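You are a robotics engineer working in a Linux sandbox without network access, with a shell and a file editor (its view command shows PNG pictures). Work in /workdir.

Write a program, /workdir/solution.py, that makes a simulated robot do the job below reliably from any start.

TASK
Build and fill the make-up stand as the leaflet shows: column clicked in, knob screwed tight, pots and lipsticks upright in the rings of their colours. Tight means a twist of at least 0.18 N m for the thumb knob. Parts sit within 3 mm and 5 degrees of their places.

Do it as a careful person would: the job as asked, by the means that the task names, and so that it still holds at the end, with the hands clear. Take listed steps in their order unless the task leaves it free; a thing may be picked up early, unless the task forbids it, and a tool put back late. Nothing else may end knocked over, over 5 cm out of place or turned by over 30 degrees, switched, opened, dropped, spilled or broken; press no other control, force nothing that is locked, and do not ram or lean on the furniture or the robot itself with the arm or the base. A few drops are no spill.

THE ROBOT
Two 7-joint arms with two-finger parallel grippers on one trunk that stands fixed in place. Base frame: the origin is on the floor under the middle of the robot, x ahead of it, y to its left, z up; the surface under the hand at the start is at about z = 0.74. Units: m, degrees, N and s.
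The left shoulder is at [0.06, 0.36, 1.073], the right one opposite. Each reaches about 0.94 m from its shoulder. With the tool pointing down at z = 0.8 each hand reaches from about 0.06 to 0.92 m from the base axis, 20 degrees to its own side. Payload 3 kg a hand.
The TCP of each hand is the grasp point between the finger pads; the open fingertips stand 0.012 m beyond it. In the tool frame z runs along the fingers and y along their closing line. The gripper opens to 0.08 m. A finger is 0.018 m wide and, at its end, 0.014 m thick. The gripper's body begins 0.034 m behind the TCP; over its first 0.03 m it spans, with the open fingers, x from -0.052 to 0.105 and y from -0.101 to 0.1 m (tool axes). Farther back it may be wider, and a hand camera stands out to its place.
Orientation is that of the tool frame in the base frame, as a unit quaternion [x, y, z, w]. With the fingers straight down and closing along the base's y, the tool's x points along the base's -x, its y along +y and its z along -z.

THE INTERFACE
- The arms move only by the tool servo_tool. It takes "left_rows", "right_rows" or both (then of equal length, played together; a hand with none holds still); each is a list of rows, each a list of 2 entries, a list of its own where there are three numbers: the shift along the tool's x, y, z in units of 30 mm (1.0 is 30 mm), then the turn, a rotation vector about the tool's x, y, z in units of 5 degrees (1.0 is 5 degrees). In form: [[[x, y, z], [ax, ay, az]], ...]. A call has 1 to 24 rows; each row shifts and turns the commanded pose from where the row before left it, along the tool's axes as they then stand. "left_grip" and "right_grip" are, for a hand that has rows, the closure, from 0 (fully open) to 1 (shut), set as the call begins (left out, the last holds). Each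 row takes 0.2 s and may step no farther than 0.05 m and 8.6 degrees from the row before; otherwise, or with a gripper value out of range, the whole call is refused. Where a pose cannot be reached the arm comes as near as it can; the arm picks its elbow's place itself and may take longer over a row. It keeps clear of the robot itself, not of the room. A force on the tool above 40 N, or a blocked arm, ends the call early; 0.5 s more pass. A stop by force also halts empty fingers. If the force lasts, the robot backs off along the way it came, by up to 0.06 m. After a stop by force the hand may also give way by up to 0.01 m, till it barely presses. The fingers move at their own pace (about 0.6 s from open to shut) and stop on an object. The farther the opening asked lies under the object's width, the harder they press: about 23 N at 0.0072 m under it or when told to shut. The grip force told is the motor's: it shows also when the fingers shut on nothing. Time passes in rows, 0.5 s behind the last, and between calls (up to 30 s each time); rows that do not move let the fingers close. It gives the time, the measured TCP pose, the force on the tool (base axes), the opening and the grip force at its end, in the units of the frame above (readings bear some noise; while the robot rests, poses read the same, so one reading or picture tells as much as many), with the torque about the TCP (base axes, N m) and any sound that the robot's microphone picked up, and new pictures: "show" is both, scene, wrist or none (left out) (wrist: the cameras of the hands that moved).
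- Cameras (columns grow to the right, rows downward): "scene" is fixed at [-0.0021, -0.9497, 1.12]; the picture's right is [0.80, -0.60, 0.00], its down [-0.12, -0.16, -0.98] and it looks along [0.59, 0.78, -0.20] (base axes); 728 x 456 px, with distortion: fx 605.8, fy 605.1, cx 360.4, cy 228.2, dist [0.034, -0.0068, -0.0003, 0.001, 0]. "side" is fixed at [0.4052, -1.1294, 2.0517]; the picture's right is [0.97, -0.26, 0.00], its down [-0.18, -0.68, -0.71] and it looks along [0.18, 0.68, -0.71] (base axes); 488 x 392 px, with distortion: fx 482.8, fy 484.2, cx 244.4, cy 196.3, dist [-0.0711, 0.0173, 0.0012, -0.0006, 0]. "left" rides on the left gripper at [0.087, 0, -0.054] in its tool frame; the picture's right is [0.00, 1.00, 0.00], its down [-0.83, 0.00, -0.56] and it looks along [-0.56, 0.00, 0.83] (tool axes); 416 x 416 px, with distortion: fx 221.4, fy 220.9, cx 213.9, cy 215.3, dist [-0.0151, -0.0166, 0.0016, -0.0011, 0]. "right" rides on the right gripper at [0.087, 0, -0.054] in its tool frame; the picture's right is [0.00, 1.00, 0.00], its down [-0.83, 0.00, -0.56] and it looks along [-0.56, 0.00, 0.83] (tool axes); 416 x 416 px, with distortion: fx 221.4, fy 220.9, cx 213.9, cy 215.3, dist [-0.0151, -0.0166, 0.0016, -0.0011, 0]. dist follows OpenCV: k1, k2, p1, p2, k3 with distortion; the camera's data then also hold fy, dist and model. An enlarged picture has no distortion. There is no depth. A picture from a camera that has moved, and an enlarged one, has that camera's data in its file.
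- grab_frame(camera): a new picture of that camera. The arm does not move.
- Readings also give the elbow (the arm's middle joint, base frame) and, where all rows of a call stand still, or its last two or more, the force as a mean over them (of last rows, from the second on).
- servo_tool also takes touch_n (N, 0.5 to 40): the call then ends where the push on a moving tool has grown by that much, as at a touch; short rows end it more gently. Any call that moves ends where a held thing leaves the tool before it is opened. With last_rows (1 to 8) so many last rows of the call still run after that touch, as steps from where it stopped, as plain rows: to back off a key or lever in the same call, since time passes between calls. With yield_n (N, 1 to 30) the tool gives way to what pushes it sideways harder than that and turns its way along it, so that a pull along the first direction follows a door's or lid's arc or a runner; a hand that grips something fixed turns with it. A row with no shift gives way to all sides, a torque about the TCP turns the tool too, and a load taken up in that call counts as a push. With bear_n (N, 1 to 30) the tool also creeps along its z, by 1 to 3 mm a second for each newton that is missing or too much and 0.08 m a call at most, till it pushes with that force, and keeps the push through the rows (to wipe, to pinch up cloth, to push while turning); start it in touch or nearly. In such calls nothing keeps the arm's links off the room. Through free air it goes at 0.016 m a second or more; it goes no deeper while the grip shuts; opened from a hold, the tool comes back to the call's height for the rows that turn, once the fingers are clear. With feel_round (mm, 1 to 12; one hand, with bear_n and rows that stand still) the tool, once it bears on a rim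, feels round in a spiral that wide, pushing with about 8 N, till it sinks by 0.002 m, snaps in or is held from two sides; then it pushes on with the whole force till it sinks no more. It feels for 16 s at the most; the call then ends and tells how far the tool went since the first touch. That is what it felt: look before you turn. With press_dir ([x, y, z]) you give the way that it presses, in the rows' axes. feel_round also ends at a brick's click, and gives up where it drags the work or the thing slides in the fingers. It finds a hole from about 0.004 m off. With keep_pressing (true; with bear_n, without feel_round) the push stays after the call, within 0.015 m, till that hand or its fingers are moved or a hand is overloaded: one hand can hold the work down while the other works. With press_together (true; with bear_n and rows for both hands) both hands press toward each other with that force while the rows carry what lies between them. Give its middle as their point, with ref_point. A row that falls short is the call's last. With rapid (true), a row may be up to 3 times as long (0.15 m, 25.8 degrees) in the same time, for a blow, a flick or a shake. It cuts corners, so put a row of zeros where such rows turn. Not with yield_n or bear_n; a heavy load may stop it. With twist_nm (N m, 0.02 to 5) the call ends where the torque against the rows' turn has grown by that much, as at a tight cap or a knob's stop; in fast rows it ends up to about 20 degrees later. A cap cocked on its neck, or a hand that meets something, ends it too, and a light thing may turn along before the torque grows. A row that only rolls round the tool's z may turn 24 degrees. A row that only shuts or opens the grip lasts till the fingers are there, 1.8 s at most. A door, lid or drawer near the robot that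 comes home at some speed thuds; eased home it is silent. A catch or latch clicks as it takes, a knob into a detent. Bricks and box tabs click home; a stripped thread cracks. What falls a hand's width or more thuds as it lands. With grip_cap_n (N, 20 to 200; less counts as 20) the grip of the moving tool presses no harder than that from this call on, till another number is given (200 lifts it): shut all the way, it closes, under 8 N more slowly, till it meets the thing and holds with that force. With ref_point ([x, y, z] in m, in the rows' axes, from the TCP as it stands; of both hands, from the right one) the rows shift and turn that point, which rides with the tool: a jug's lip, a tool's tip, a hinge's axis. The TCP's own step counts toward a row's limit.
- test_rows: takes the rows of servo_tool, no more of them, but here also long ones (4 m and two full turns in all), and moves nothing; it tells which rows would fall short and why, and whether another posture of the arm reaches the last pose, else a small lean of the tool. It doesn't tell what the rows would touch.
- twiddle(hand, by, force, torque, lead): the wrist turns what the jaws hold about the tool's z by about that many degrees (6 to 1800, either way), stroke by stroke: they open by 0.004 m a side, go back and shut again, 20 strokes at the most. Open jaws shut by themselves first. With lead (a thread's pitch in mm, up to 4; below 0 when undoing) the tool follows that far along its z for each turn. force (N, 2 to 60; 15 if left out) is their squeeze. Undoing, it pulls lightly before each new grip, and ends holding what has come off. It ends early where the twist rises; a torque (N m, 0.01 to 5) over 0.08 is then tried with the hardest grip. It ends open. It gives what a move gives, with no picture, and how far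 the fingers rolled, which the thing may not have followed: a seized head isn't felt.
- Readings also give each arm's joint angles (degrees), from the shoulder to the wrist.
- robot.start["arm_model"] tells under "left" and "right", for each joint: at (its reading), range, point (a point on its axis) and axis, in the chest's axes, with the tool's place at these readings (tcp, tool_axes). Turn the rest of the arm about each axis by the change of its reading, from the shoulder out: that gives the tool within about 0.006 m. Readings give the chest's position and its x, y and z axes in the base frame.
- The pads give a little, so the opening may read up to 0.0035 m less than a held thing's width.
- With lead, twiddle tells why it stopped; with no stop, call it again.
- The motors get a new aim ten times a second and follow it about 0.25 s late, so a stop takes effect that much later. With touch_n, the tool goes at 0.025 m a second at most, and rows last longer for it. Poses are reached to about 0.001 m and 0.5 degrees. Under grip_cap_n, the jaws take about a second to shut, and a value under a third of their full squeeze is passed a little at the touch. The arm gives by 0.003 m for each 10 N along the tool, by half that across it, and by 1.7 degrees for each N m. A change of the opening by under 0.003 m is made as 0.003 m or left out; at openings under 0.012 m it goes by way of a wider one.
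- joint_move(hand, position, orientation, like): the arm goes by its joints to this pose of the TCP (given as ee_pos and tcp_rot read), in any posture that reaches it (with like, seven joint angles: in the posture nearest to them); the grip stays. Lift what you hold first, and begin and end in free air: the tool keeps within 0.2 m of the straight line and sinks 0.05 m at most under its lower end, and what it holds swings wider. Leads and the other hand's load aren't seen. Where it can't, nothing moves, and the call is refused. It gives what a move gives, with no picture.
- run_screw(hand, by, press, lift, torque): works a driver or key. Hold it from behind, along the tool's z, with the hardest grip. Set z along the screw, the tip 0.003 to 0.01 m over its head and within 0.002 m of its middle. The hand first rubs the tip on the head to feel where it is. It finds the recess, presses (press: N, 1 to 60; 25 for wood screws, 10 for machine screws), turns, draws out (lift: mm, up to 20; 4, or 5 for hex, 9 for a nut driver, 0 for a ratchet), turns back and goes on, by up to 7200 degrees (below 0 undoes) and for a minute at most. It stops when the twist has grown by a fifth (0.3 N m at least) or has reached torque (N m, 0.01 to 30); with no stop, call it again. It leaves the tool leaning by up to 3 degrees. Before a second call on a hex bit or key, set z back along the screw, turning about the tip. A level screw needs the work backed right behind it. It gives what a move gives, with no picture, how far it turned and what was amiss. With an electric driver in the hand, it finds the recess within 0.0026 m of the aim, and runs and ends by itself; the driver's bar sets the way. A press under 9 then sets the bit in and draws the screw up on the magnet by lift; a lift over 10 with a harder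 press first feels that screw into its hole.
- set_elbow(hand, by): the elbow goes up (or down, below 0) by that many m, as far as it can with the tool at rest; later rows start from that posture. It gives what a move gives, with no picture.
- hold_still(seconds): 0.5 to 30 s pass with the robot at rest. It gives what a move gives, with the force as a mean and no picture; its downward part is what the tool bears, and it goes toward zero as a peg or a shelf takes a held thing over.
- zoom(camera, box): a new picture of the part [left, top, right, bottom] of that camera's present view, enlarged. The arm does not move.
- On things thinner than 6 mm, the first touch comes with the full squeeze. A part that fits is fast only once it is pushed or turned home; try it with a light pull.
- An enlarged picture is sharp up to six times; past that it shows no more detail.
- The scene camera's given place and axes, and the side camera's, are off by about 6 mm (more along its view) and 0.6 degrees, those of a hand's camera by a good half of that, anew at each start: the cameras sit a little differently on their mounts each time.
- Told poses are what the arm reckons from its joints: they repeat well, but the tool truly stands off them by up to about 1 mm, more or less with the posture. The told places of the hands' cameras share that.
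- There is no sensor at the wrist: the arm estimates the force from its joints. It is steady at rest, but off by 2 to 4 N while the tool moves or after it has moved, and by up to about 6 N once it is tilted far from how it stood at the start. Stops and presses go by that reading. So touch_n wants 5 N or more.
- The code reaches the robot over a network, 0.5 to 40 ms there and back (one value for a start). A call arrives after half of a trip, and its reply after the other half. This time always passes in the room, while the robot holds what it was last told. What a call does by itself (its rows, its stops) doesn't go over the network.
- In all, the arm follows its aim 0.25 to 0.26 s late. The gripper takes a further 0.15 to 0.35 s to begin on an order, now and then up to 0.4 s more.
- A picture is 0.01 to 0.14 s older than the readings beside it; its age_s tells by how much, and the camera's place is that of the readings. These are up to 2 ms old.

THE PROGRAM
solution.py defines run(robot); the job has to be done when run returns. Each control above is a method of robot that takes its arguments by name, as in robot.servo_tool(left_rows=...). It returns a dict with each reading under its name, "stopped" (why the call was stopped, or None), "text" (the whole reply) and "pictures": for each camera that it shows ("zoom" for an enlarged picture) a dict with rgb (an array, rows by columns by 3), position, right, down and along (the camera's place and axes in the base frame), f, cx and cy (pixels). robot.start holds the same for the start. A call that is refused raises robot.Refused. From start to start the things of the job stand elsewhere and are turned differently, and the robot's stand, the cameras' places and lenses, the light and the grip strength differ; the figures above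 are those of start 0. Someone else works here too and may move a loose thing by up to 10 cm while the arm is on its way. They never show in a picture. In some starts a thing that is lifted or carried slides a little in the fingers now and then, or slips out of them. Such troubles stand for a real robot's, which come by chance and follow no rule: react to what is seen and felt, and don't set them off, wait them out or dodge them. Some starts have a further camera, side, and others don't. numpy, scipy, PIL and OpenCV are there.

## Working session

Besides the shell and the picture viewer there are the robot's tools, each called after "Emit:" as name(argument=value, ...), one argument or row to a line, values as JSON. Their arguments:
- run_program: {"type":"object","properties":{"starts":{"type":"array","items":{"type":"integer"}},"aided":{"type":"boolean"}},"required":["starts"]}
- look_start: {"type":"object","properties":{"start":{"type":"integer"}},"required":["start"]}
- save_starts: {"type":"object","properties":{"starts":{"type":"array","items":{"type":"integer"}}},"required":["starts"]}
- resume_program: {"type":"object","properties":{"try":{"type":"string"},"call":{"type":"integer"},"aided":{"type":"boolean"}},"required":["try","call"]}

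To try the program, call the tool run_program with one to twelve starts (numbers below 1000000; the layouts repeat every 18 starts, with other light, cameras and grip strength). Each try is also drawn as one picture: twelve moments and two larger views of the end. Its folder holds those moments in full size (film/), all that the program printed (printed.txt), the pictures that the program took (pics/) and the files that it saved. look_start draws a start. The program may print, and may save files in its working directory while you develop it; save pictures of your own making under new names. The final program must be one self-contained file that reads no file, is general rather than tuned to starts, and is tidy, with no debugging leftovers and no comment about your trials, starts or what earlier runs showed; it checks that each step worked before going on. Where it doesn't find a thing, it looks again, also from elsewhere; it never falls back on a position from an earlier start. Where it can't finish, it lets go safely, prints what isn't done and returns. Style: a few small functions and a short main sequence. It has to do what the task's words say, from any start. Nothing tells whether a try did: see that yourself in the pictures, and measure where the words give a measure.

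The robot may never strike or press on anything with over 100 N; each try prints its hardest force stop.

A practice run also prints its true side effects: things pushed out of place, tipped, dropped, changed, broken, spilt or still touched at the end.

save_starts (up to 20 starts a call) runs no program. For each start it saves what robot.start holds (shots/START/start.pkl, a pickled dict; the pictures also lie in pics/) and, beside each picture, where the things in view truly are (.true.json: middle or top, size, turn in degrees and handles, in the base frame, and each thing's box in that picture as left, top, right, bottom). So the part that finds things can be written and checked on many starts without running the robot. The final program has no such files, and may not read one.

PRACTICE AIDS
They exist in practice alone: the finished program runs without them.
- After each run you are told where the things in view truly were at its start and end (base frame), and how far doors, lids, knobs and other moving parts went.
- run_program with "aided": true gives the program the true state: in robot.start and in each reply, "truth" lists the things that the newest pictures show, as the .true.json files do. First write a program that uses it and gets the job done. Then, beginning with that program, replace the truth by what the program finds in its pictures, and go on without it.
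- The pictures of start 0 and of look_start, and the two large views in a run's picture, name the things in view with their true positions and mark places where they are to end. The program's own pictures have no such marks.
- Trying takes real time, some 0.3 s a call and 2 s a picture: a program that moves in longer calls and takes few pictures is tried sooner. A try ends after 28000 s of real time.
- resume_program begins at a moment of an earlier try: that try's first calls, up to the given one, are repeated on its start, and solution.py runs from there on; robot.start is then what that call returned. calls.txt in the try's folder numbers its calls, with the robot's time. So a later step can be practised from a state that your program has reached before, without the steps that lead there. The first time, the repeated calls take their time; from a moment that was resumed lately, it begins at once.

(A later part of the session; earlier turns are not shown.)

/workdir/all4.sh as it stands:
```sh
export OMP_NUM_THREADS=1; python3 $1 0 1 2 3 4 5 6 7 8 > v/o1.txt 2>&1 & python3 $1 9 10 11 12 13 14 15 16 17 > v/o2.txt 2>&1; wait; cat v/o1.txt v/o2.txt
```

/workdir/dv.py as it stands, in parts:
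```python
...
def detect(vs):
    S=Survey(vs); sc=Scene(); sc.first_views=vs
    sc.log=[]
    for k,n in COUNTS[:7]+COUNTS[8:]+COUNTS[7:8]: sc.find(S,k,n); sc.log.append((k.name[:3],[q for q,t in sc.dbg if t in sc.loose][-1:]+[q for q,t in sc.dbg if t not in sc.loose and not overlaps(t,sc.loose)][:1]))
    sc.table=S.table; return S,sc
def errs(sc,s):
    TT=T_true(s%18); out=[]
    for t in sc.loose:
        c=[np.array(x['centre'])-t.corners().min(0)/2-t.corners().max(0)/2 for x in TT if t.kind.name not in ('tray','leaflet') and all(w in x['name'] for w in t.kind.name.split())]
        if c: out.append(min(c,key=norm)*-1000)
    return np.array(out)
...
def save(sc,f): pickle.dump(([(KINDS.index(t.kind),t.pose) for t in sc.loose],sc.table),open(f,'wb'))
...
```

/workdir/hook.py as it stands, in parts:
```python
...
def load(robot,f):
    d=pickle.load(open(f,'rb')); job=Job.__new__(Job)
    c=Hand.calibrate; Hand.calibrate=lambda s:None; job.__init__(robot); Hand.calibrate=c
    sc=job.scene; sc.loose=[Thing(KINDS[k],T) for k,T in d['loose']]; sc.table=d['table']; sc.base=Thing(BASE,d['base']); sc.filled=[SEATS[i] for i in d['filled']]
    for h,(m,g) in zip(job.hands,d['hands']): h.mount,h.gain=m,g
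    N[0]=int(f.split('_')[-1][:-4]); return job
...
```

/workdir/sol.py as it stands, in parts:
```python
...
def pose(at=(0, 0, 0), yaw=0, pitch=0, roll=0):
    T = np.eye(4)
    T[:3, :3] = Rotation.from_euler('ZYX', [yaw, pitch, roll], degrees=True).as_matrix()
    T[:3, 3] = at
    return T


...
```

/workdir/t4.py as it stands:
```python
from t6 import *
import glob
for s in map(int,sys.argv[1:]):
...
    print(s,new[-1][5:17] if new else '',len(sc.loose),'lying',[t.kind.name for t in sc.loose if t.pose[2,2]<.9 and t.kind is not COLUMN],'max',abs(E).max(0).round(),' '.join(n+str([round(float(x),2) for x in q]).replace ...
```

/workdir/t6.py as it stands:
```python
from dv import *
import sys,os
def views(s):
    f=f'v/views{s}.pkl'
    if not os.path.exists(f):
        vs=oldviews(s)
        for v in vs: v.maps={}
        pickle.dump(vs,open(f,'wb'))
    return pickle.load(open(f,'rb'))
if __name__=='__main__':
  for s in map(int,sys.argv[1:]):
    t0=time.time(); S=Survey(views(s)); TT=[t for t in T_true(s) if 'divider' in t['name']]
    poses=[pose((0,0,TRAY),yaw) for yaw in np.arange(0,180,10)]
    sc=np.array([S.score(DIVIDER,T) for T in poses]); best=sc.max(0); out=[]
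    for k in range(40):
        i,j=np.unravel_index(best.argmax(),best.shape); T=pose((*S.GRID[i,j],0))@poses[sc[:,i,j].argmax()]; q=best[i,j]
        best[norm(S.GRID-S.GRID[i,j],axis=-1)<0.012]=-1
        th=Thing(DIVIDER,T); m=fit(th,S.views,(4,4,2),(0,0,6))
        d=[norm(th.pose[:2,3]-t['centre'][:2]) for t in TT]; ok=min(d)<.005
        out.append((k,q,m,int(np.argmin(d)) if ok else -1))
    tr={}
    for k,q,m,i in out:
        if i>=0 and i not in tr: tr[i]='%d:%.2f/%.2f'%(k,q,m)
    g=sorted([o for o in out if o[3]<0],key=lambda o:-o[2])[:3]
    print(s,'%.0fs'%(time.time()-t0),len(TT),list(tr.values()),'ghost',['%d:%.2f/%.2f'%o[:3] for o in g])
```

```bash
cd /workdir && cat t4.py; sh all4.sh t4.py | cut -c1-170
```

```text
from t6 import *
import glob
for s in map(int,sys.argv[1:]):
    t0=time.time(); new=[d for d in glob.glob('runs/018_*') if int(d.split('start')[1])%18==s]; S,sc=detect(pickle.load(open(sorted(glob.glob(new[0]+'/views_*'))[0],'rb')) if new else views(s)); E=errs(sc,s); save(sc,f'v/scene{s}.pkl'); s='%d%s'%(s,'n'*len(new))
    c=[t for t in sc.loose if t.kind is COLUMN]
    c='%.0f yaw %.0f roll %.0f'%(1000*norm(apply(c[0].pose,np.array([0,0,.043]))[:2]-[.06,.36]),heading(c[0].pose[:3,2 if abs(c[0].pose[2,2])<.5 else 0]),c[0].pose[2,0]) if c else None
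    print(s,'%.0fs'%(time.time()-t0),len(sc.loose),'lying',[t.kind.name for t in sc.loose if t.pose[2,2]<.9 and t.kind is not COLUMN],'max',abs(E).max(0).round(),c,' '.join(n+str([round(float(x),2) for x in q]).replace(' ','').replace('0.','.') for n,q in sc.log))
    Image.fromarray(topmap(S,sc)).save(f'v/top{s}.png')
0 21s 21 lying [] max [3. 3. 0.] 803 yaw -76 roll 0 tra[1.11,1.01] tra[1.13,.74] lea[1.09] bas[1.08] dec[1.03] col[.9] kno[1.03] pin[1.02] gre[1.03] red[.88,.48] pur[.7] 
1n 27s 21 lying [] max [2. 1. 0.] 868 yaw 83 roll -1 tra[1.23,.69] tra[1.1,.8] lea[1.13] bas[1.16] dec[1.07] col[.96] kno[.92] pin[1.16] gre[1.08] red[1.12] pur[1.02] ora
2n 30s 21 lying [] max [3. 3. 0.] 811 yaw 88 roll -0 tra[1.0,.66] tra[1.18,.71] lea[1.17] bas[1.06] dec[1.05] col[.97] kno[.98] pin[1.04] gre[1.12] red[.89] pur[.75] ora[
3n 25s 21 lying [] max [3. 2. 0.] 874 yaw -84 roll -1 tra[1.15,.69] tra[1.11,.75] lea[1.19] bas[1.14] dec[.88] col[.81] kno[.82] pin[.88] gre[1.05] red[.91,.64] pur[.66] 
4n 30s 21 lying [] max [2. 3. 0.] 845 yaw 68 roll -1 tra[1.21,.93] tra[1.2,.84] lea[1.28] bas[1.1] dec[1.16] col[.86] kno[.8] pin[1.18] gre[1.12] red[1.1] pur[.77] ora[1.
5 20s 21 lying [] max [2. 2. 0.] 851 yaw -173 roll -1 tra[1.19,1.08] tra[1.13,.76] lea[1.29,.8] bas[1.16] dec[1.01] col[.89] kno[.65] pin[1.07] gre[.95] red[1.17,.45] pur
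6n 26s 21 lying [] max [3. 2. 0.] 888 yaw -145 roll -1 tra[1.24,1.11] tra[1.2,.82] lea[1.2] bas[1.14] dec[1.0] col[.72] kno[.92] pin[1.16] gre[1.08] red[.91] pur[.93,.41]
7n 26s 21 lying [] max [2. 1. 0.] 870 yaw -134 roll -1 tra[1.12,.66] tra[1.17,.72] lea[1.14,.86] bas[1.18] dec[1.12] col[.75] kno[.67] pin[1.0] gre[1.1] red[.98] pur[.8] 
8 19s 21 lying [] max [2. 3. 0.] 869 yaw -165 roll -1 tra[1.16,1.02] tra[1.27,.78] lea[1.26,.86] bas[1.03] dec[1.06] col[.77] kno[.97] pin[1.11] gre[1.13] red[.62,.47] pu
9 19s 21 lying [] max [2. 2. 0.] 879 yaw -75 roll -1 tra[1.18,1.06] tra[1.19,.78] lea[1.15] bas[1.12] dec[1.06] col[.87,.51] kno[.82] pin[1.04] gre[1.1] red[.94,.43] pur[
10n 24s 21 lying [] max [2. 2. 0.] 850 yaw 59 roll -1 tra[1.25,1.1] tra[1.23,1.09] lea[1.18,.88] bas[1.18] dec[1.11] col[.88] kno[.96] pin[1.0] gre[1.14] red[.87,.4] pur[
11 17s 21 lying [] max [2. 2. 0.] 802 yaw -9 roll -1 tra[1.23,1.12] tra[1.21,.84] lea[1.09] bas[1.2] dec[1.13] col[.88] kno[1.02] pin[.97] gre[1.13] red[.99,.43] pur[.77]
12n 26s 21 lying [] max [2. 2. 0.] 826 yaw -3 roll -1 tra[1.21,.74] tra[1.3,.77] lea[1.22] bas[1.17] dec[1.02] col[.93] kno[.98] pin[1.03] gre[.9] red[1.0,.46] pur[.89] o
13 18s 21 lying [] max [3. 2. 0.] 858 yaw -76 roll -1 tra[1.1,.77] tra[1.2,.74] lea[1.2,.94] bas[1.11] dec[1.14] col[.8] kno[.99] pin[1.18] gre[1.15] red[1.22,.51] pur[.8
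14n 27s 21 lying [] max [3. 1. 0.] 784 yaw 88 roll -0 tra[1.01,.85] tra[1.27,.72] lea[1.11] bas[1.18] dec[1.18] col[.96,.61] kno[.99] pin[1.19] gre[1.06] red[.98] pur[.74
15n 25s 21 lying [] max [2. 2. 0.] 843 yaw 24 roll -1 tra[1.16,.6] tra[1.09,.77] lea[1.25] bas[1.14] dec[1.15] col[.84] kno[.93] pin[1.18] gre[1.15] red[1.23] pur[.75] or
16 17s 21 lying [] max [3. 1. 0.] 804 yaw -29 roll -1 tra[1.12,1.01] tra[1.08,.7] lea[1.08,.81] bas[1.03] dec[1.07] col[.91] kno[.59] pin[1.07] gre[1.18] red[1.1,.51] pur
17 16s 21 lying ['red lipstick'] max [ 3. 21.  0.] 823 yaw 90 roll 0 tra[1.23,1.11] tra[1.22,.8] lea[1.12] bas[1.06] dec[1.15] col[.81] kno[.99] pin[.92] gre[1.15] red[.6
```

```bash
cd /workdir && cat > t4.py <<'E'
from t6 import *
import glob
for s in map(int,sys.argv[1:]):
    t0=time.time(); new=[f for d in sorted(glob.glob('runs/0[1-9]*')) if int(d.split('start')[1])%18==s and d>'runs/018' and not d.endswith('138') for f in sorted(glob.glob(d+'/views_0[12]*'))[:1]]
    S,sc=detect(pickle.load(open(new[-1],'rb')) if new else views(s)); E=errs(sc,s); save(sc,f'v/scene{s}.pkl')
    print(s,new[-1][5:17] if new else '',len(sc.loose),'lying',[t.kind.name for t in sc.loose if t.pose[2,2]<.9 and t.kind is not COLUMN],'max',abs(E).max(0).round(),' '.join(n+str([round(float(x),2) for x in q]).replace(' ','').replace('0.','.') for n,q in sc.log[4:] if not q or q[0]<.75 or q[1:] and q[0]-q[1]<.3))
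E
sh all4.sh t4.py | cut -c1-170
```

```text
0  21 lying [] max [3. 3. 0.] pur[.7]
1 020_start127 21 lying [] max [2. 1. 0.] 
2 018_start110 21 lying [] max [3. 3. 0.] 
3 020_start129 21 lying [] max [2. 2. 0.] pur[.71]
4 020_start130 21 lying [] max [1. 2. 0.] 
5  21 lying [] max [2. 2. 0.] kno[.65]
6 020_start132 21 lying [] max [2. 1. 0.] col[.74]
7 020_start133 21 lying [] max [2. 2. 0.] col[.65] kno[.57] pur[.74]
8  21 lying [] max [2. 3. 0.] red[.62,.47] ora[.78,.48]
9 020_start135 21 lying [] max [3. 2. 0.] 
10 020_start136 21 lying [] max [1. 4. 0.] 
11  21 lying [] max [2. 2. 0.] 
12 018_start120 21 lying [] max [2. 2. 0.] 
13  21 lying [] max [3. 2. 0.] 
14 020_start140 21 lying [] max [2. 2. 0.] pur[.64]
15 018_start123 21 lying [] max [2. 2. 0.] 
16  21 lying [] max [3. 1. 0.] kno[.59] div[.99,.69]
17 020_start143 21 lying ['pink pot'] max [4. 4. 3.] 
```

```bash
cd /workdir; ls; wc -l src/*.py; cat all4.sh; cat t9.py; cat full.py; cat build.sh
```

```text
__pycache__
all4.sh
build.sh
c1.py
c2.py
cal.py
devlib.py
dv.py
fc.npy
full.py
geo.py
hook.py
m1.npy
m1.py
m10.py
m2.py
m3.py
m4.py
m5.py
m6.py
m7.py
m8.py
m9.py
mont.py
mounts.pkl
ortho.py
pics
runs
shots
sol.py
solution.py
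src
src_018
src_020
st.py
start0
t1.py
t10.py
t11.py
t12.py
t13.py
t14.py
t15.py
t16.py
t17.py
t18.py
t19.py
t2.py
t20.py
t21.py
t22.py
t23.py
t24.py
t25.py
t26.py
t27.py
t3.py
t4.py
t5.py
t6.py
t7.py
t8.py
t9.py
tr.py
truth.py
v
  115 src/a_geometry.py
  178 src/b_parts.py
  245 src/c_vision.py
  257 src/d_hand.py
  277 src/e_scene.py
  242 src/f_job.py
 1314 total
export OMP_NUM_THREADS=1; python3 $1 0 1 2 3 4 5 6 7 8 > v/o1.txt 2>&1 & python3 $1 9 10 11 12 13 14 15 16 17 > v/o2.txt 2>&1; wait; cat v/o1.txt v/o2.txt
from t6 import *
def prep(s):
    sc=loadscene(s); H=[Hand(FakeRobot,h,sc) for h in('left','right')]; P=Planner(sc,H)
    base=sc.base=[t for t in sc.loose if t.kind is BASE][0]; sc.loose.remove(base)
    spots=Survey.GRID[sc.room(base,sc.table)>.1075]; far=np.max([norm(spots-h.shoulder[:2],axis=1) for h in H],axis=0)
    base.pose=pose((*spots[far.argmin()],.758),(lambda y:y+(57-y+45)%90-45)(heading(base.pose[:3,0]))); return sc,H,P
def desc(p):
    if not p: return '-'
    T=p.start@p.grip.approach
    return '%s%.1f/t%.0f'%(p.hand.side[0],p.cost,np.degrees(np.arccos(min(1,-T[2,2]))))+('s%.0f'%norm(turn_of(inv(p.grip.hold)@p.grip.approach)) if norm(p.grip.hold-p.grip.approach)>.01 else '')
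if __name__=='__main__':
  for s in map(int,sys.argv[1:]):
    t0=time.time(); sc,H,PL=prep(s); out=[]
    for st in STAGES:
        o=[]; seats=list(st)
        while seats:
            L=[(p,seat) for t in sc.loose if any(t.kind is q.kind for q in seats) for P in [PL.pickups(t)] for seat in seats if seat.kind is t.kind for p in [PL.complete(P,sc.place(seat))] if p]
            if L: p,seat=min(L,key=lambda x:x[0].cost); t=p.thing; o.append(desc(p))
            else:
                seat=seats[0]; t=[t for t in sc.loose if t.kind is seat.kind][0]; p=PL.staging(t,sc.place(seat)); tw=not p; p=p or PL.staging(t,sc.place(seat),True); o.append('R'+'R'*tw+desc(p)+(f1(p.goal[:2,3],100) if p else f1(t.pose[:2,3],1000)))
            seats.remove(seat); sc.loose.remove(t); sc.filled.append(seat)
        out.append(' '.join(x for x in o if 'R' in x) or max(o,key=lambda x:float(x[1:].split('/')[0])))
    print(s,'%.0fs'%(time.time()-t0),f1(sc.base.pose[:2,3],100),'%.0f'%(heading(sc.base.pose[:3,0])%90),' | '.join(out))
import sys; sys.path.insert(0,'/workdir')
import hook, sol
def run(robot):
    sol.run(hook.Spy(robot))
#!/bin/sh
cd /workdir && cat src/*.py > sol.py
```

```bash
cd /workdir; cat src/a_geometry.py src/b_parts.py src/c_vision.py
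```

```text
"""Builds and fills the make-up stand: column, pots, dividers, deck, knob, lipsticks.

Every part is a set of coloured convex solids. The same solids serve to find the part in
the hand cameras' pictures, to measure its pose by its outline, and to keep the hand clear.
Lengths are in metres, except in the part drawings, which are in millimetres.
"""
from collections import Counter
from contextlib import suppress
from dataclasses import dataclass, field, replace
from functools import cache
from itertools import product

import cv2
import numpy as np
from numpy.linalg import inv, norm
from scipy.ndimage import maximum_filter
from scipy.spatial import ConvexHull, KDTree
from scipy.spatial.transform import Rotation

MM = 0.001
TABLE, TRAY = 0.740, 0.747
OPEN = 0.08
SEEN = 0.3                                         # the least share of an outline that counts as seen


class Trouble(Exception):
    """A step did not work; the scene has to be looked at again."""


# ---------------------------------------------------------------- geometry

def pose(at=(0, 0, 0), yaw=0, pitch=0, roll=0):
    T = np.eye(4)
    T[:3, :3] = Rotation.from_euler('ZYX', [yaw, pitch, roll], degrees=True).as_matrix()
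    T[:3, 3] = at
    return T


def apply(T, points):
    return points @ T[:3, :3].T + T[:3, 3]


def spun(count):
    return np.array([pose(yaw=360 * k / count) for k in range(count)])


def raised(T, by):
    return pose((0, 0, by)) @ T


def heading(v):
    return np.degrees(np.arctan2(v[..., 1], v[..., 0]))


def polar(radius, angle, z=0):
    return np.array([radius * np.cos(np.radians(angle)), radius * np.sin(np.radians(angle)), z])


def turn_of(T):
    return Rotation.from_matrix(T[:3, :3]).as_rotvec(degrees=True)


def unit(v):
    return v / (norm(v, axis=-1, keepdims=True) + 1e-12)


def wrapped(angle):
    return (angle + 180) % 360 - 180


def between(start, end, share):
    """A pose on the straight line and the shortest turn."""
    T = pose(start[:3, 3] * (1 - share) + end[:3, 3] * share)
    T[:3, :3] = start[:3, :3] @ Rotation.from_rotvec(share * turn_of(inv(start) @ end), degrees=True).as_matrix()
    return T


def steps_between(start, end, step, turn=5):
    count = int(max(norm(end[:3, 3] - start[:3, 3]) / step, norm(turn_of(inv(start) @ end)) / turn)) + 1
    return [between(start, end, k / count) for k in range(1, count + 1)]


def box(xs, ys, zs):
    return np.array(list(product(xs, ys, zs))) * MM


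def lathe(*profile, at=(0, 0, 0), sides=40):
    return np.array([polar(r, a * 360 / sides, z) + at for r, z in profile for a in range(sides)]) * MM


def slab(x, y, bevel, *heights):
    return np.vstack([box((-x + dx, x - dx), (-y + dy, y - dy), heights)
                      for dx, dy in ((bevel, 0), (0, bevel))])


class Solid:
    """A convex shape of one colour. Flat and hollow ones hide nothing."""

    def __init__(self, corners, colour=None, hides=True):
        self.corners, self.colour, self.planes = corners, colour, None
        if hides:
            self.planes = np.unique(ConvexHull(corners).equations.round(6), axis=0)

    def depth_outside(self, points):
        return (points @ self.planes[:, :3].T + self.planes[:, 3]).max(-1)

    def blocks(self, eye, points):
        """Which of the lines of sight from the eye to the points pass through the solid."""
        start = self.planes[:, :3] @ eye + self.planes[:, 3] + 0.2 * MM
        slope = (points - eye) @ self.planes[:, :3].T + 1e-12
        enter = np.where(slope < 0, -start / slope, 0).max(1)
        leave = np.where(slope > 0, -start / slope, 1).min(1)
        return enter < np.minimum(leave, 0.995)


# ---------------------------------------------------------------- the parts

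@dataclass(eq=False)
class Kind:
    name: str
    solids: list
    likes: np.ndarray = None                       # turns after which it is just the same
    rests: list = field(default_factory=list)      # poses in which it can stand or lie at z = 0
    core: list = field(default_factory=list)       # (points, colour): where it shows that colour
    halo: list = field(default_factory=list)       # (points, colour): where that colour has ended
    grips: list = field(default_factory=list)
    twins: list = field(default_factory=list)      # other poses with nearly the same outline
    mark: np.ndarray = None                        # rows of points across what tells its ends apart

    def middle(self):
        corners = np.vstack([s.corners for s in self.solids])
        return (corners.min(0) + corners.max(0)) / 2

    def has_heading(self, T):
        """Whether a turn about the vertical makes a difference to the part in that pose."""
        return len(self.likes) < 24 or abs(T[2, 2]) < 0.9


@dataclass(eq=False)
class Thing:
    kind: Kind
    pose: np.ndarray

    def corners(self):
        return apply(self.pose, np.vstack([s.corners for s in self.kind.solids]))

    def middle(self):
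        return apply(self.pose, self.kind.middle())


class Grip:
    """A hold at height z on a part. With a positive pitch the hand leans away from its camera.

    back takes the part out to the fingertips. A skew grip may turn the part as it closes.
    A rough grip only serves to bring the part to a better place.
    """

    def __init__(self, z, width, cost, pitch=0, back=0, spin=0, x=0, y=0, roll=0, skew=0, rough=False):
        self.hold, self.approach = (pose(yaw=spin) @ pose(np.array([x, y, z]) * MM, roll=roll + turn)
                                    @ pose(pitch=180 + pitch) @ pose((0, 0, -back * MM)) for turn in (0, skew))
        self.width, self.cost, self.skew, self.rough = width * MM, cost, skew, rough
        self.opening = min((width + 12 + 1.2 * abs(skew)) * MM, OPEN)


def lying(half_length, height):
    return pose((-half_length * MM, 0, height * MM), pitch=90)


def flipped(height):
    return pose((0, 0, height * MM), roll=180)


def stripe(radius, z, across):
    """Rows of points round a part, each reaching so far to both sides."""
    row = np.linspace(-1, 1, 9)[:, None] * across + [radius, 0, z]
    return np.array([apply(pose(yaw=a), row) for a in range(0, 360, 15)]) * MM


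def can(name, colour, radius, height, solids, holds, lean, waists, mark=None):
    """A round part. holds: (depth under its top, back, cost). lean: the most pitch for fitting it.

    waists: the heights at which it can be taken when it lies or stands on its head.
    """
    halo = [np.array([polar(radius + 6, a + turn, z) for turn in (-25, 25) for z in (0, height)]) * MM
            for a in (0, 90, 180, 270)] + [lathe((radius / 2, z), sides=4) for z in (-12, height + 12)]
    core = lathe((radius - 3, 3), (radius - 3, height / 2), (radius - 3, height - 1), sides=6)
    grips = [Grip(height - depth, 2 * radius, cost + abs(pitch) / 15, pitch, back, rough=abs(pitch) > lean)
             for depth, back, cost in holds for pitch in (0, 15, -15, 30, -30, 36, 40, 45, -45)]
    grips += [Grip(z, 2 * radius, 3 + back / 5, side * pitch, back, rough=True) for z in waists for back in (0, 5, 10)
              for side in (1, -1) for pitch in (45, 52, 70, 90, 110, 128, 135)]
    return Kind(name, solids, spun(24), [pose(), lying(height / 2, radius)], [(core, colour)], [(h, colour) for h in halo],
                grips, [flipped(height)], mark)


def tray(x, y):
    def border(inset, z, count):
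        along = np.linspace(-1, 1, count)
        return np.vstack([box(along * (x - inset - 8), (inset - y, y - inset), [z]),
                          box((inset - x, x - inset), along * (y - inset - 8), [z])])
    return Kind('tray', [Solid(border(0, 9, 24), 'tray', False), Solid(border(4, 13, 24), None, False)], spun(2), [pose()],
                [(border(6, 7, 6), 'tray')], [(border(-6, 7, 6), 'tray')])


def ring_marks(rings, radius, z):
    return [(lathe((radius, z), at=at, sides=8), colour) for at, colour in rings]


BASE_RADIUS, BASE_FLOOR, RIM_TOP = 95.5, 18, 20
COLUMN_TOP, STUD_TOP, DECK_FLOOR, HUB_TOP = 86, 126, 6, 30
POT_RINGS = [(polar(57, 45 + 90 * k), ('pink', 'green')[k % 2]) for k in range(4)]
STICK_RINGS = [(polar(49, 60 * k), ('red', 'purple', 'orange')[k % 3]) for k in range(6)]

BASE = Kind('base', [Solid(lathe((24.85, 0), (24.85, 7.4), (24, 8.2), at=at), colour, False) for at, colour in POT_RINGS]
            + [Solid(box((-12.3, 12.3), (-7.2, 7.2), [0]), 'dark', False),
               Solid(lathe((BASE_RADIUS, RIM_TOP), sides=96), 'white', False),
               Solid(lathe((BASE_RADIUS, -BASE_FLOOR), (BASE_RADIUS, 0)))],
            spun(2), [pose((0, 0, BASE_FLOOR * MM))],
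            ring_marks(POT_RINGS, 23.5, 3) + [(lathe((94, 16), sides=16), 'white')],
            ring_marks(POT_RINGS, 34, 3) + [(lathe((110, RIM_TOP), sides=16), 'white')],
            [Grip(22, 3, 0, spin=a + b, y=y) for a in (0, 90) for b in (20, 45, 70) for y in (-94, 94)])

COLUMN = Kind('column', [Solid(slab(17, 17, 2, 0, COLUMN_TOP), 'plastic'),
                         Solid(slab(12, 7, 0, -10, 0), 'plastic'),
                         Solid(slab(11, 6, 0, COLUMN_TOP, 93), 'plastic'),
                         Solid(lathe((3.8, 93), (3.8, STUD_TOP - 1), (3, STUD_TOP), sides=16), 'brass')],
              spun(2), [lying(43, 17), pose((0, 0, 12 * MM))],
              [(box((-11, 11), (-11, 11), heights), 'plastic') for heights in ((6, 30), (56, 80))],
              [(apply(pose(yaw=a), box([23], (-17, 17), (10, 43, 76))), 'plastic') for a in (0, 90, 180, 270)]
              + [(box((-17, 17), (-17, 17), [z]), 'plastic') for z in (-12, 98)],
              [Grip(78, 34, back / 3, -50, back, spin) for spin in (0, 90) for back in (0, 3)]
              + [Grip(43 + end * (33 - 0.4 * abs(skew)), 34, abs(skew) / 7 + abs(end) + back / 8, pitch, back, spin,
                      skew=skew, rough=True) for end in (-1, 0, 1) for back in (4, 12)
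                 for pitch in (-130, -110, -90, -65, 50, 65, 90, 110, 125, 135) for spin in (0, 90)
                 for skew in (0, -15, 15, -25, 25, -35, 35)],
              [pose(yaw=a) for a in range(15, 180, 15)] + [flipped(COLUMN_TOP) @ pose(yaw=a) for a in (0, 90)],
              np.vstack([stripe(3.8, z, (0, 9, 0))[::2] for z in (106, 113, 120)]))

FACE = [box((-30, -10, 10, 30), [0], [z]) for z in (15, 40, 60)]
DIVIDER = Kind('divider', [Solid(slab(40, 2, 0, 0, 70), 'wood'), Solid(slab(40, 2, 0, 70), 'wood', False)],
               np.vstack([spun(2), spun(2) @ flipped(70)]), [pose((0, 35 * MM, 2 * MM), roll=90), pose()],
               [(row, 'wood') for row in FACE] + [(box((-30, -15, 0, 15, 30), [0], [z]), 'edge') for z in (0, 70)]
               + [(box([x], [0], (15, 30, 45, 60)), 'edge') for x in (-40, 40)],
               [],
               [Grip(z, 4, (z - 56) / 4 + abs(pitch + 15) / 8, pitch) for z in (56, 63) for pitch in (0, 15, -15, -25)]
               + [Grip(35, 70, abs(pitch) / 10 + abs(x) / 20, pitch, 11.5 + abs(pitch) / 6, x=x, roll=roll, rough=True)
                  for roll in (90, -90) for x in (0, 22, -22) for pitch in (0, 15, -15, 30)])

DECK = Kind('deck', [Solid(lathe((13.5, DECK_FLOOR), (13.5, 22), at=at), colour) for at, colour in STICK_RINGS]
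            + [Solid(lathe((68, 0), (68, DECK_FLOOR))), Solid(lathe((16, DECK_FLOOR), (16, HUB_TOP))),
               Solid(lathe((68, DECK_FLOOR), sides=96), 'white', False),
               Solid(lathe((16, HUB_TOP)), 'white', False), Solid(lathe((4.5, HUB_TOP)), 'dark', False)],
            spun(2), [pose()], ring_marks(STICK_RINGS, 12, 20), ring_marks(STICK_RINGS, 22, 20),
            [Grip(25, 32, abs(pitch) / 10, pitch, spin=spin) for spin in (0, 60, 120) for pitch in (0, 10, -10, 20)])

KNOB = can('knob', 'brass', 15, 34, [Solid(lathe((10.5, 0), (10.5, 16)), 'brass'),
                                     Solid(lathe((15.2, 16), (15.2, 31), (12, 34)), 'brass'),
                                     Solid(lathe((12, 34)), 'brass', False)], [(8, 0, 0)], 0, (20, 25))

POTS = {colour: can(colour + ' pot', colour, 21, 36, [Solid(lathe((20, 0), (20.7, 0.8), (20.7, 35.2), (20, 36)), colour)],
                    [(12, 0, 0), (7, 0, 1), (6, 5, 2), (6, 9, 4)], 30, (10, 26), stripe(20.7, 25, (0, 0, 5))) for colour in ('pink', 'green')}

STICKS = {colour: can(colour + ' lipstick', colour, 10, 72, [Solid(lathe((9, 0), (9.8, 0.8), (9.8, 70.5), (8.3, 72)), colour)],
                      [(22, 0, 0), (12, 0, 1), (7, 3, 2)], 30, (14, 36, 58), stripe(9.8, 25, (0, 0, 7))) for colour in ('red', 'purple', 'orange')}

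TRAYS = [tray(141, 130), tray(134.5, 118)]

BOARD = np.array([(100, -210, 165), (0, -210, 0), (0, 210, 0), (100, 210, 165)]) * MM
LEAFLET = Kind('leaflet', [Solid(BOARD[k:k + 2], 'white', False) for k in range(3)]
               + [Solid(np.vstack([BOARD, box([172], (-210, 210), (0, 283))]))], spun(1), [pose()],
               [(box([10], ys, [16]), 'white') for ys in ((-195, -150), (-50, 50), (150, 195))]
               + [(box([-20], (-180, -60, 60, 180), [0]), 'wood')],
               [(box((0, 20), (-235, 235), [0]), 'white')])


@dataclass(eq=False)
class Seat:
    """Where a part belongs, in the frame of the base."""
    kind: Kind
    pose: np.ndarray
    depth: float                                   # how far above that it first meets the stand
    play: float                                    # how far above it may stop under a light push


DECK_SEAT = pose((0, 0, COLUMN_TOP * MM))
STAGES = [[Seat(COLUMN, pose(), 10 * MM, 5 * MM)],
          [Seat(POTS[colour], pose(at * MM), 8 * MM, 4 * MM) for at, colour in POT_RINGS],
          [Seat(DIVIDER, pose(polar(52 * MM, a), a), COLUMN_TOP * MM, 7 * MM) for a in (0, 90, 180, 270)],
          [Seat(DECK, DECK_SEAT, 40 * MM, 3 * MM)],
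          [Seat(KNOB, raised(DECK_SEAT, HUB_TOP * MM), 10 * MM, 9.5 * MM)],
          [Seat(STICKS[colour], DECK_SEAT @ pose((at + [0, 0, DECK_FLOOR]) * MM), 16 * MM, 6 * MM) for at, colour in STICK_RINGS]]
SEATS = [seat for stage in STAGES for seat in stage]


# ---------------------------------------------------------------- seeing

ANY = (-999, 999)
COLOURS = {                                        # ranges of hue, saturation and brightness
    'green': ((85, 170), (0.30, 2), (0.08, 9)), 'pink': ((322, 368), (0.22, 0.66), (0.2, 9)),
    'red': ((345, 372), (0.68, 2), (0.1, 9)), 'orange': ((13, 30), (0.74, 2), (0.15, 9)),
    'purple': ((262, 335), (0.35, 2), (0.04, 0.7)), 'brass': ((34, 75), (0.70, 2), (0.06, 9)),
    'wood': ((25, 46), (0.33, 0.74), (0.2, 9)), 'tray': ((80, 190), (0.09, 0.4), (0.1, 0.6)),
    'white': (ANY, (-1, 0.27), (0.52, 9)), 'shade': ((-60, 65), (-1, 0.38), (0.15, 9)),
    'dark': (ANY, ANY, (-1, 0.42)), 'black': (ANY, ANY, (-1, 0.22))}


def sample(image, uv):
    uv = uv.astype(np.float32)
    return cv2.remap(image, uv[..., 0], uv[..., 1], cv2.INTER_LINEAR, borderMode=cv2.BORDER_REPLICATE)


class View:
    """An undistorted picture with its camera's pose and the things known to stand in the way."""

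    def __init__(self, picture, camera, gain, screens=()):
        self.rgb = cv2.GaussianBlur(picture['rgb'] * np.float32(gain / 255), (0, 0), 0.6)
        self.hsv = cv2.split(cv2.cvtColor(self.rgb, cv2.COLOR_RGB2HSV))
        self.f, self.middle = picture['f'], np.array([picture['cx'], picture['cy']])
        self.camera, self.screens, self.maps = camera, list(screens), {}

    def colour(self, name):
        """How well each pixel suits a colour, from 0 to 1."""
        if name == 'edge' and name not in self.maps:
            change = cv2.morphologyEx(self.rgb, cv2.MORPH_GRADIENT, np.ones((5, 5))).max(2)
            self.maps[name] = np.clip(change / (self.hsv[2] + 0.2) * 5 - 0.4, 0, 1)
        if name == 'plastic' and name not in self.maps:
            self.maps[name] = np.maximum(self.colour('white'), self.colour('shade'))
        if name not in self.maps:
            mid = np.mean(COLOURS[name][0])
            values = (self.hsv[0] - mid + 180) % 360 - 180 + mid, self.hsv[1], self.hsv[2]
            self.maps[name] = np.prod([np.clip(np.minimum(v - low, high - v) / soft + 0.5, 0, 1) for v, (low, high), soft
                                       in zip(values, COLOURS[name], (5, 0.1, 0.1))], axis=0, dtype=np.float32)
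        return self.maps[name]

    def balance(self):
        """The gains that make the white things neutral and give the table its usual brightness."""
        bright = np.median(self.hsv[2][self.colour('wood') > 0.5])
        white = np.median(self.rgb[(self.hsv[1] < 0.27) & (self.hsv[2] > bright)], axis=0)
        gains = (white[0] / white) ** 0.7
        return gains * 0.64 / bright if np.isfinite(gains).all() else 1.0

    def project(self, points):
        local = apply(inv(self.camera), points)
        depth = np.maximum(local[..., 2], 1e-3)
        return local[..., :2] / depth[..., None] * self.f + self.middle, depth

    def sees(self, points, others, thing=None, solid=None):
        """Which points are in the picture and not hidden, except by that solid of that thing."""
        uv = self.project(points)[0]
        seen = ((uv > 3) & (uv < np.array(self.rgb.shape[1::-1]) - 4)).all(-1)
        for other in others + self.screens if seen.any() else []:
            back = inv(other.pose)
            eye, local = apply(back, self.camera[:3, 3]), apply(back, points)
            for s in other.kind.solids:
                if s.planes is not None and not (s is solid and other is thing):
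                    seen &= ~s.blocks(eye, local)
        return seen

    def outline(self, thing, solid, others):
        """Visible points of a solid's outline, with their outward normals in the picture."""
        corners = apply(thing.pose, solid.corners)
        uv = self.project(corners)[0]
        if len(corners) == 2:
            a, b = np.array([0]), np.array([1])
        else:
            a = cv2.convexHull(uv.astype(np.float32), returnPoints=False)[:, 0]
            b = np.roll(a, -1)
        sides = uv[b] - uv[a]
        length = norm(sides, axis=1) + 1e-9
        ends = np.cumsum(length)
        along = np.arange(1, ends[-1], max(3, ends[-1] / 150))
        k = np.searchsorted(ends, along)
        share = ((ends[k] - along) / length[k])[:, None]
        points = corners[a[k]] * share + corners[b[k]] * (1 - share)
        seen = self.sees(points, others, thing, solid)
        return points[seen], (sides[k][:, ::-1] * [1, -1] / length[k, None])[seen]

    def edges(self, uv, normals, colour, reach):
        """Pixels along each normal to the edge at which the colour ends, and that edge's strength."""
        steps = np.arange(-reach - 2, reach + 2.1, 0.5)
        line = uv[:, None] + steps[:, None] * normals[:, None]
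        across = (normals[:, ::-1] * [1, -1])[:, None]
        rgb, own = (sum(sample(image, line + k * across) for k in (-1, 0, 1)) / 3
                    for image in (self.rgb, self.colour(colour)))
        change = norm(rgb[:, 6:-2] - rgb[:, 2:-6], axis=2) / (norm(rgb[:, 4:-4], axis=2) + 0.2)
        inner, outer = own[:, :-8], own[:, 8:]
        gate = 0.04 + 0.16 * inner + 0.8 * np.maximum(inner - outer, 0)
        strength = np.minimum(change, 0.3 + 0.1 * change) * gate
        rows, best = np.arange(len(uv)), strength.argmax(1)
        window = np.clip(best[:, None] + np.arange(-2, 3), 1, change.shape[1] - 2)
        peak = window[rows, change[rows[:, None], window].argmax(1)]
        before, top, after = (change[rows, peak + k] for k in (-1, 0, 1))
        fine = np.clip(0.5 * (before - after) / np.minimum(before - 2 * top + after, -1e-6), -1, 1)
        return steps[peak + 4] + 0.5 * fine, strength[rows, best]


def fit(group, views, shift, turn, others=(), search=6 * MM, frame=None):
    """Moves a group of things as one until their outlines lie on the edges in the views.

    shift (mm) and turn (degrees) say how far they may be off along and about the frame's axes.
    Returns the share of the visible outline that then has an edge; short sides count nearly as much as long ones.
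    """
    frame = pose(group[0].corners().mean(0)) if frame is None else frame
    spread = np.r_[np.broadcast_to(shift, 3) * MM, np.radians(np.broadcast_to(turn, 3))]
    others = group + [o for o in others if o not in group and norm(o.pose[:2, 3] - frame[:2, 3]) < 0.15]
    prior, moved, match = np.diag(1 / np.maximum(spread, 1e-7) ** 2), np.zeros(6), 0.0
    for scale in (1, 1, 1, 0.5, 0.5, 0.25, 0.25, 0.1, 0.1, 0.1):
        H, g, hits, shares = prior.copy(), -prior @ moved, [], []
        for view, (thing, solid) in product(views, [(t, s) for t in group for s in t.kind.solids if s.colour]):
            points, normals = view.outline(thing, solid, others)
            if not len(points):
                continue
            uv, depth = view.project(points)
            pixel = depth.mean() / view.f
            reach = np.ceil(max(search * scale / pixel, 2.5))
            offset, strength = view.edges(uv, normals, solid.colour, reach)
            slope = np.c_[normals * view.f, -((uv - view.middle) * normals).sum(1)] / depth[:, None]
            slope = slope @ view.camera[:3, :3].T @ frame[:3, :3]
            J = np.c_[slope, np.cross(apply(inv(frame), points), slope)]
            noise = max(reach / 4, 0.6)
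            weight = np.clip(strength / 0.1, 0, 1) / (noise ** 2 + offset ** 2) / (4 + (0.3 * MM / pixel) ** 2)
            H += J.T @ (J * weight[:, None])
            g += J.T @ (weight * offset)
            hits.append(np.clip(strength / 0.05, 0, 1) * (abs(offset) < max(1.8, 0.5 * MM / pixel)))
            shares.append(1 / (6 + (normals @ normals.T > 0.94).sum(1)))
        if not hits:
            return 0.0
        step = np.linalg.solve(H, g)
        moved += step
        for thing in group:
            thing.pose = frame @ pose(step[:3], *np.degrees(step[:2:-1])) @ inv(frame) @ thing.pose
        match = np.average(np.concatenate(hits), weights=np.concatenate(shares))
    return match


def marked(thing, views, others):
    """How clearly the views show the band or stud where the thing's pose says it is."""
    if thing.kind.mark is None:
        return 0
    rows, clarity = apply(thing.pose, thing.kind.mark), []
    outward = unit(thing.kind.mark[:, 4] * [1, 1, 0]) @ thing.pose[:3, :3].T
    for view in views:
        facing = (unit(view.camera[:3, 3] - rows[:, 4]) * outward).sum(1)
        seen = view.sees(rows[:, 4], [thing] + others) & (facing > max(0.8 * facing.max(), 0.15))
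        if seen.any():
            tone = np.log(sample(view.rgb, view.project(rows[seen])[0]) + 0.05)
            clarity += list(((tone - tone[:, :1]) * (tone - tone[:, -1:])).sum(2).max(1).clip(0, 0.16) ** 0.5)
    return sum(clarity) / (len(clarity) + 1) / 0.4


def shown(thing, views, others):
    """How much of a thing's colour the views show where it should be."""
    values = [sample(view.colour(colour), view.project(at[None])[0])[0, view.sees(at, others)]
              for view in views for points, colour in thing.kind.core for at in [apply(thing.pose, points)]]
    return np.concatenate(values + [[0]]).mean()


def rest_fit(thing, views, others, search=6 * MM):
    """Fits a thing that keeps its lean and its height."""
    return fit([thing], views, (4, 4, 0.15), (0, 0, 6 * thing.kind.has_heading(thing.pose)), others, search)


def identify(thing, views, others):
    """Fits a resting thing, also in the poses that look much the same, and keeps the best."""
    others = [o for o in others if o is not thing and norm(o.pose[:3, 3] - thing.pose[:3, 3]) < 0.15]
    trials = [Thing(thing.kind, T) for T in thing.pose @ np.array([pose()] + thing.kind.twins)
              if abs(T[2, :3]).max() > abs(thing.pose[2, :3]).max() - 0.01]
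    matches = [rest_fit(trial, views, others) for trial in trials]
    merits = [match + marked(trial, views, others) - 0.25 * (trial.pose[2, 2] < -0.5) + 0.04 * (trial is trials[0])
              for match, trial in zip(matches, trials)]
    thing.pose = trials[np.argmax(merits)].pose
    return matches[np.argmax(merits)]


class Survey:
    """The table seen from above, merged from several views into maps of colour at any height."""
    CELL, PAD = 2 * MM, 125
    GRID = np.stack(np.meshgrid(np.arange(0.46, 1.08, CELL), np.arange(-0.58, 0.82, CELL), indexing='ij'), -1)

    def __init__(self, views):
        self.views, self.layers, self.open = views, {}, []
        for view in views:
            mask = np.zeros(view.rgb.shape[:2], np.float32)
            mask[2:-2, 2:-2] = 1
            for screen in view.screens:
                for solid in screen.kind.solids:
                    uv = view.project(apply(screen.pose, solid.corners))[0]
                    cv2.fillConvexPoly(mask, cv2.convexHull(uv.astype(np.int32)), 0)
            self.open.append(mask)
        wood = (self.average(pose((0, 0, TABLE)), np.zeros((1, 3)), 'wood') > 0.5).astype(np.uint8)
        patches = cv2.findContours(cv2.morphologyEx(wood, cv2.MORPH_OPEN, np.ones((4, 4))),
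                                   cv2.RETR_EXTERNAL, cv2.CHAIN_APPROX_SIMPLE)[0]
        self.table = cv2.fillConvexPoly(wood * 0, cv2.convexHull(max(patches, key=cv2.contourArea)), 1)

    @classmethod
    def cells(cls, points):
        indices = ((points[..., :2] - cls.GRID[0, 0]) / cls.CELL).round().astype(int)
        return tuple(np.moveaxis(indices.clip(0, np.array(cls.GRID.shape[:2]) - 1), -1, 0))

    def layer(self, colour, z):
        """For each cell, how well the views agree that this colour is there at this height."""
        key = colour, round(z / (3 * MM))
        if key not in self.layers:
            cells = np.array([[0, self.CELL, self.GRID[0, 0, 0]], [self.CELL, 0, self.GRID[0, 0, 1]],
                              [0, 0, key[1] * 3 * MM], [0, 0, 1]])
            total, count = 0, 0.2
            for view, mask in zip(self.views, self.open):
                K = np.array([[view.f, 0, view.middle[0]], [0, view.f, view.middle[1]], [0, 0, 1]])
                warped = cv2.warpPerspective(np.dstack([view.colour(colour) * mask, mask]), K @ inv(view.camera)[:3] @ cells,
                                             self.GRID.shape[1::-1], flags=cv2.INTER_LINEAR | cv2.WARP_INVERSE_MAP)
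                total, count = total + warped[..., 0], count + warped[..., 1]
            self.layers[key] = np.pad(total / count, self.PAD)
        return self.layers[key]

    def average(self, T, points, colour):
        rows, columns = self.GRID.shape[:2]
        total = np.zeros((rows, columns), np.float32)
        for x, y, z in apply(T, points):
            i, j = self.PAD + round(x / self.CELL), self.PAD + round(y / self.CELL)
            total += self.layer(colour, z)[i:i + rows, j:j + columns]
        return total / len(points)

    def score(self, kind, T):
        core = np.prod([self.average(T, *marks) + 0.02 for marks in kind.core], axis=0) ** (1 / len(kind.core))
        beside = [self.average(T, points, colour) for points, colour in kind.halo
                  if len(kind.rests) == 1 or abs(T[2, :3] @ unit(points.mean(0) - kind.middle())) < 0.9]
        return core * (1 - np.max([0 * core] + beside, axis=0)) * self.table

    def guesses(self, kind, rest, count):
        """The likeliest poses of a kind of part that rests in that way and at that height, with their scores."""
        poses = [pose(yaw=yaw) @ rest for yaw in (range(-90, 90, 6) if kind.has_heading(rest) else [0])]
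        scores = np.array([self.score(kind, T) for T in poses])
        best = scores.max(0)
        for _ in range(count):
            i, j = np.unravel_index(best.argmax(), best.shape)
            yield best[i, j], pose((*self.GRID[i, j], 0)) @ poses[scores[:, i, j].argmax()]
            best[norm(self.GRID - self.GRID[i, j], axis=-1) < 0.015] = -1
```

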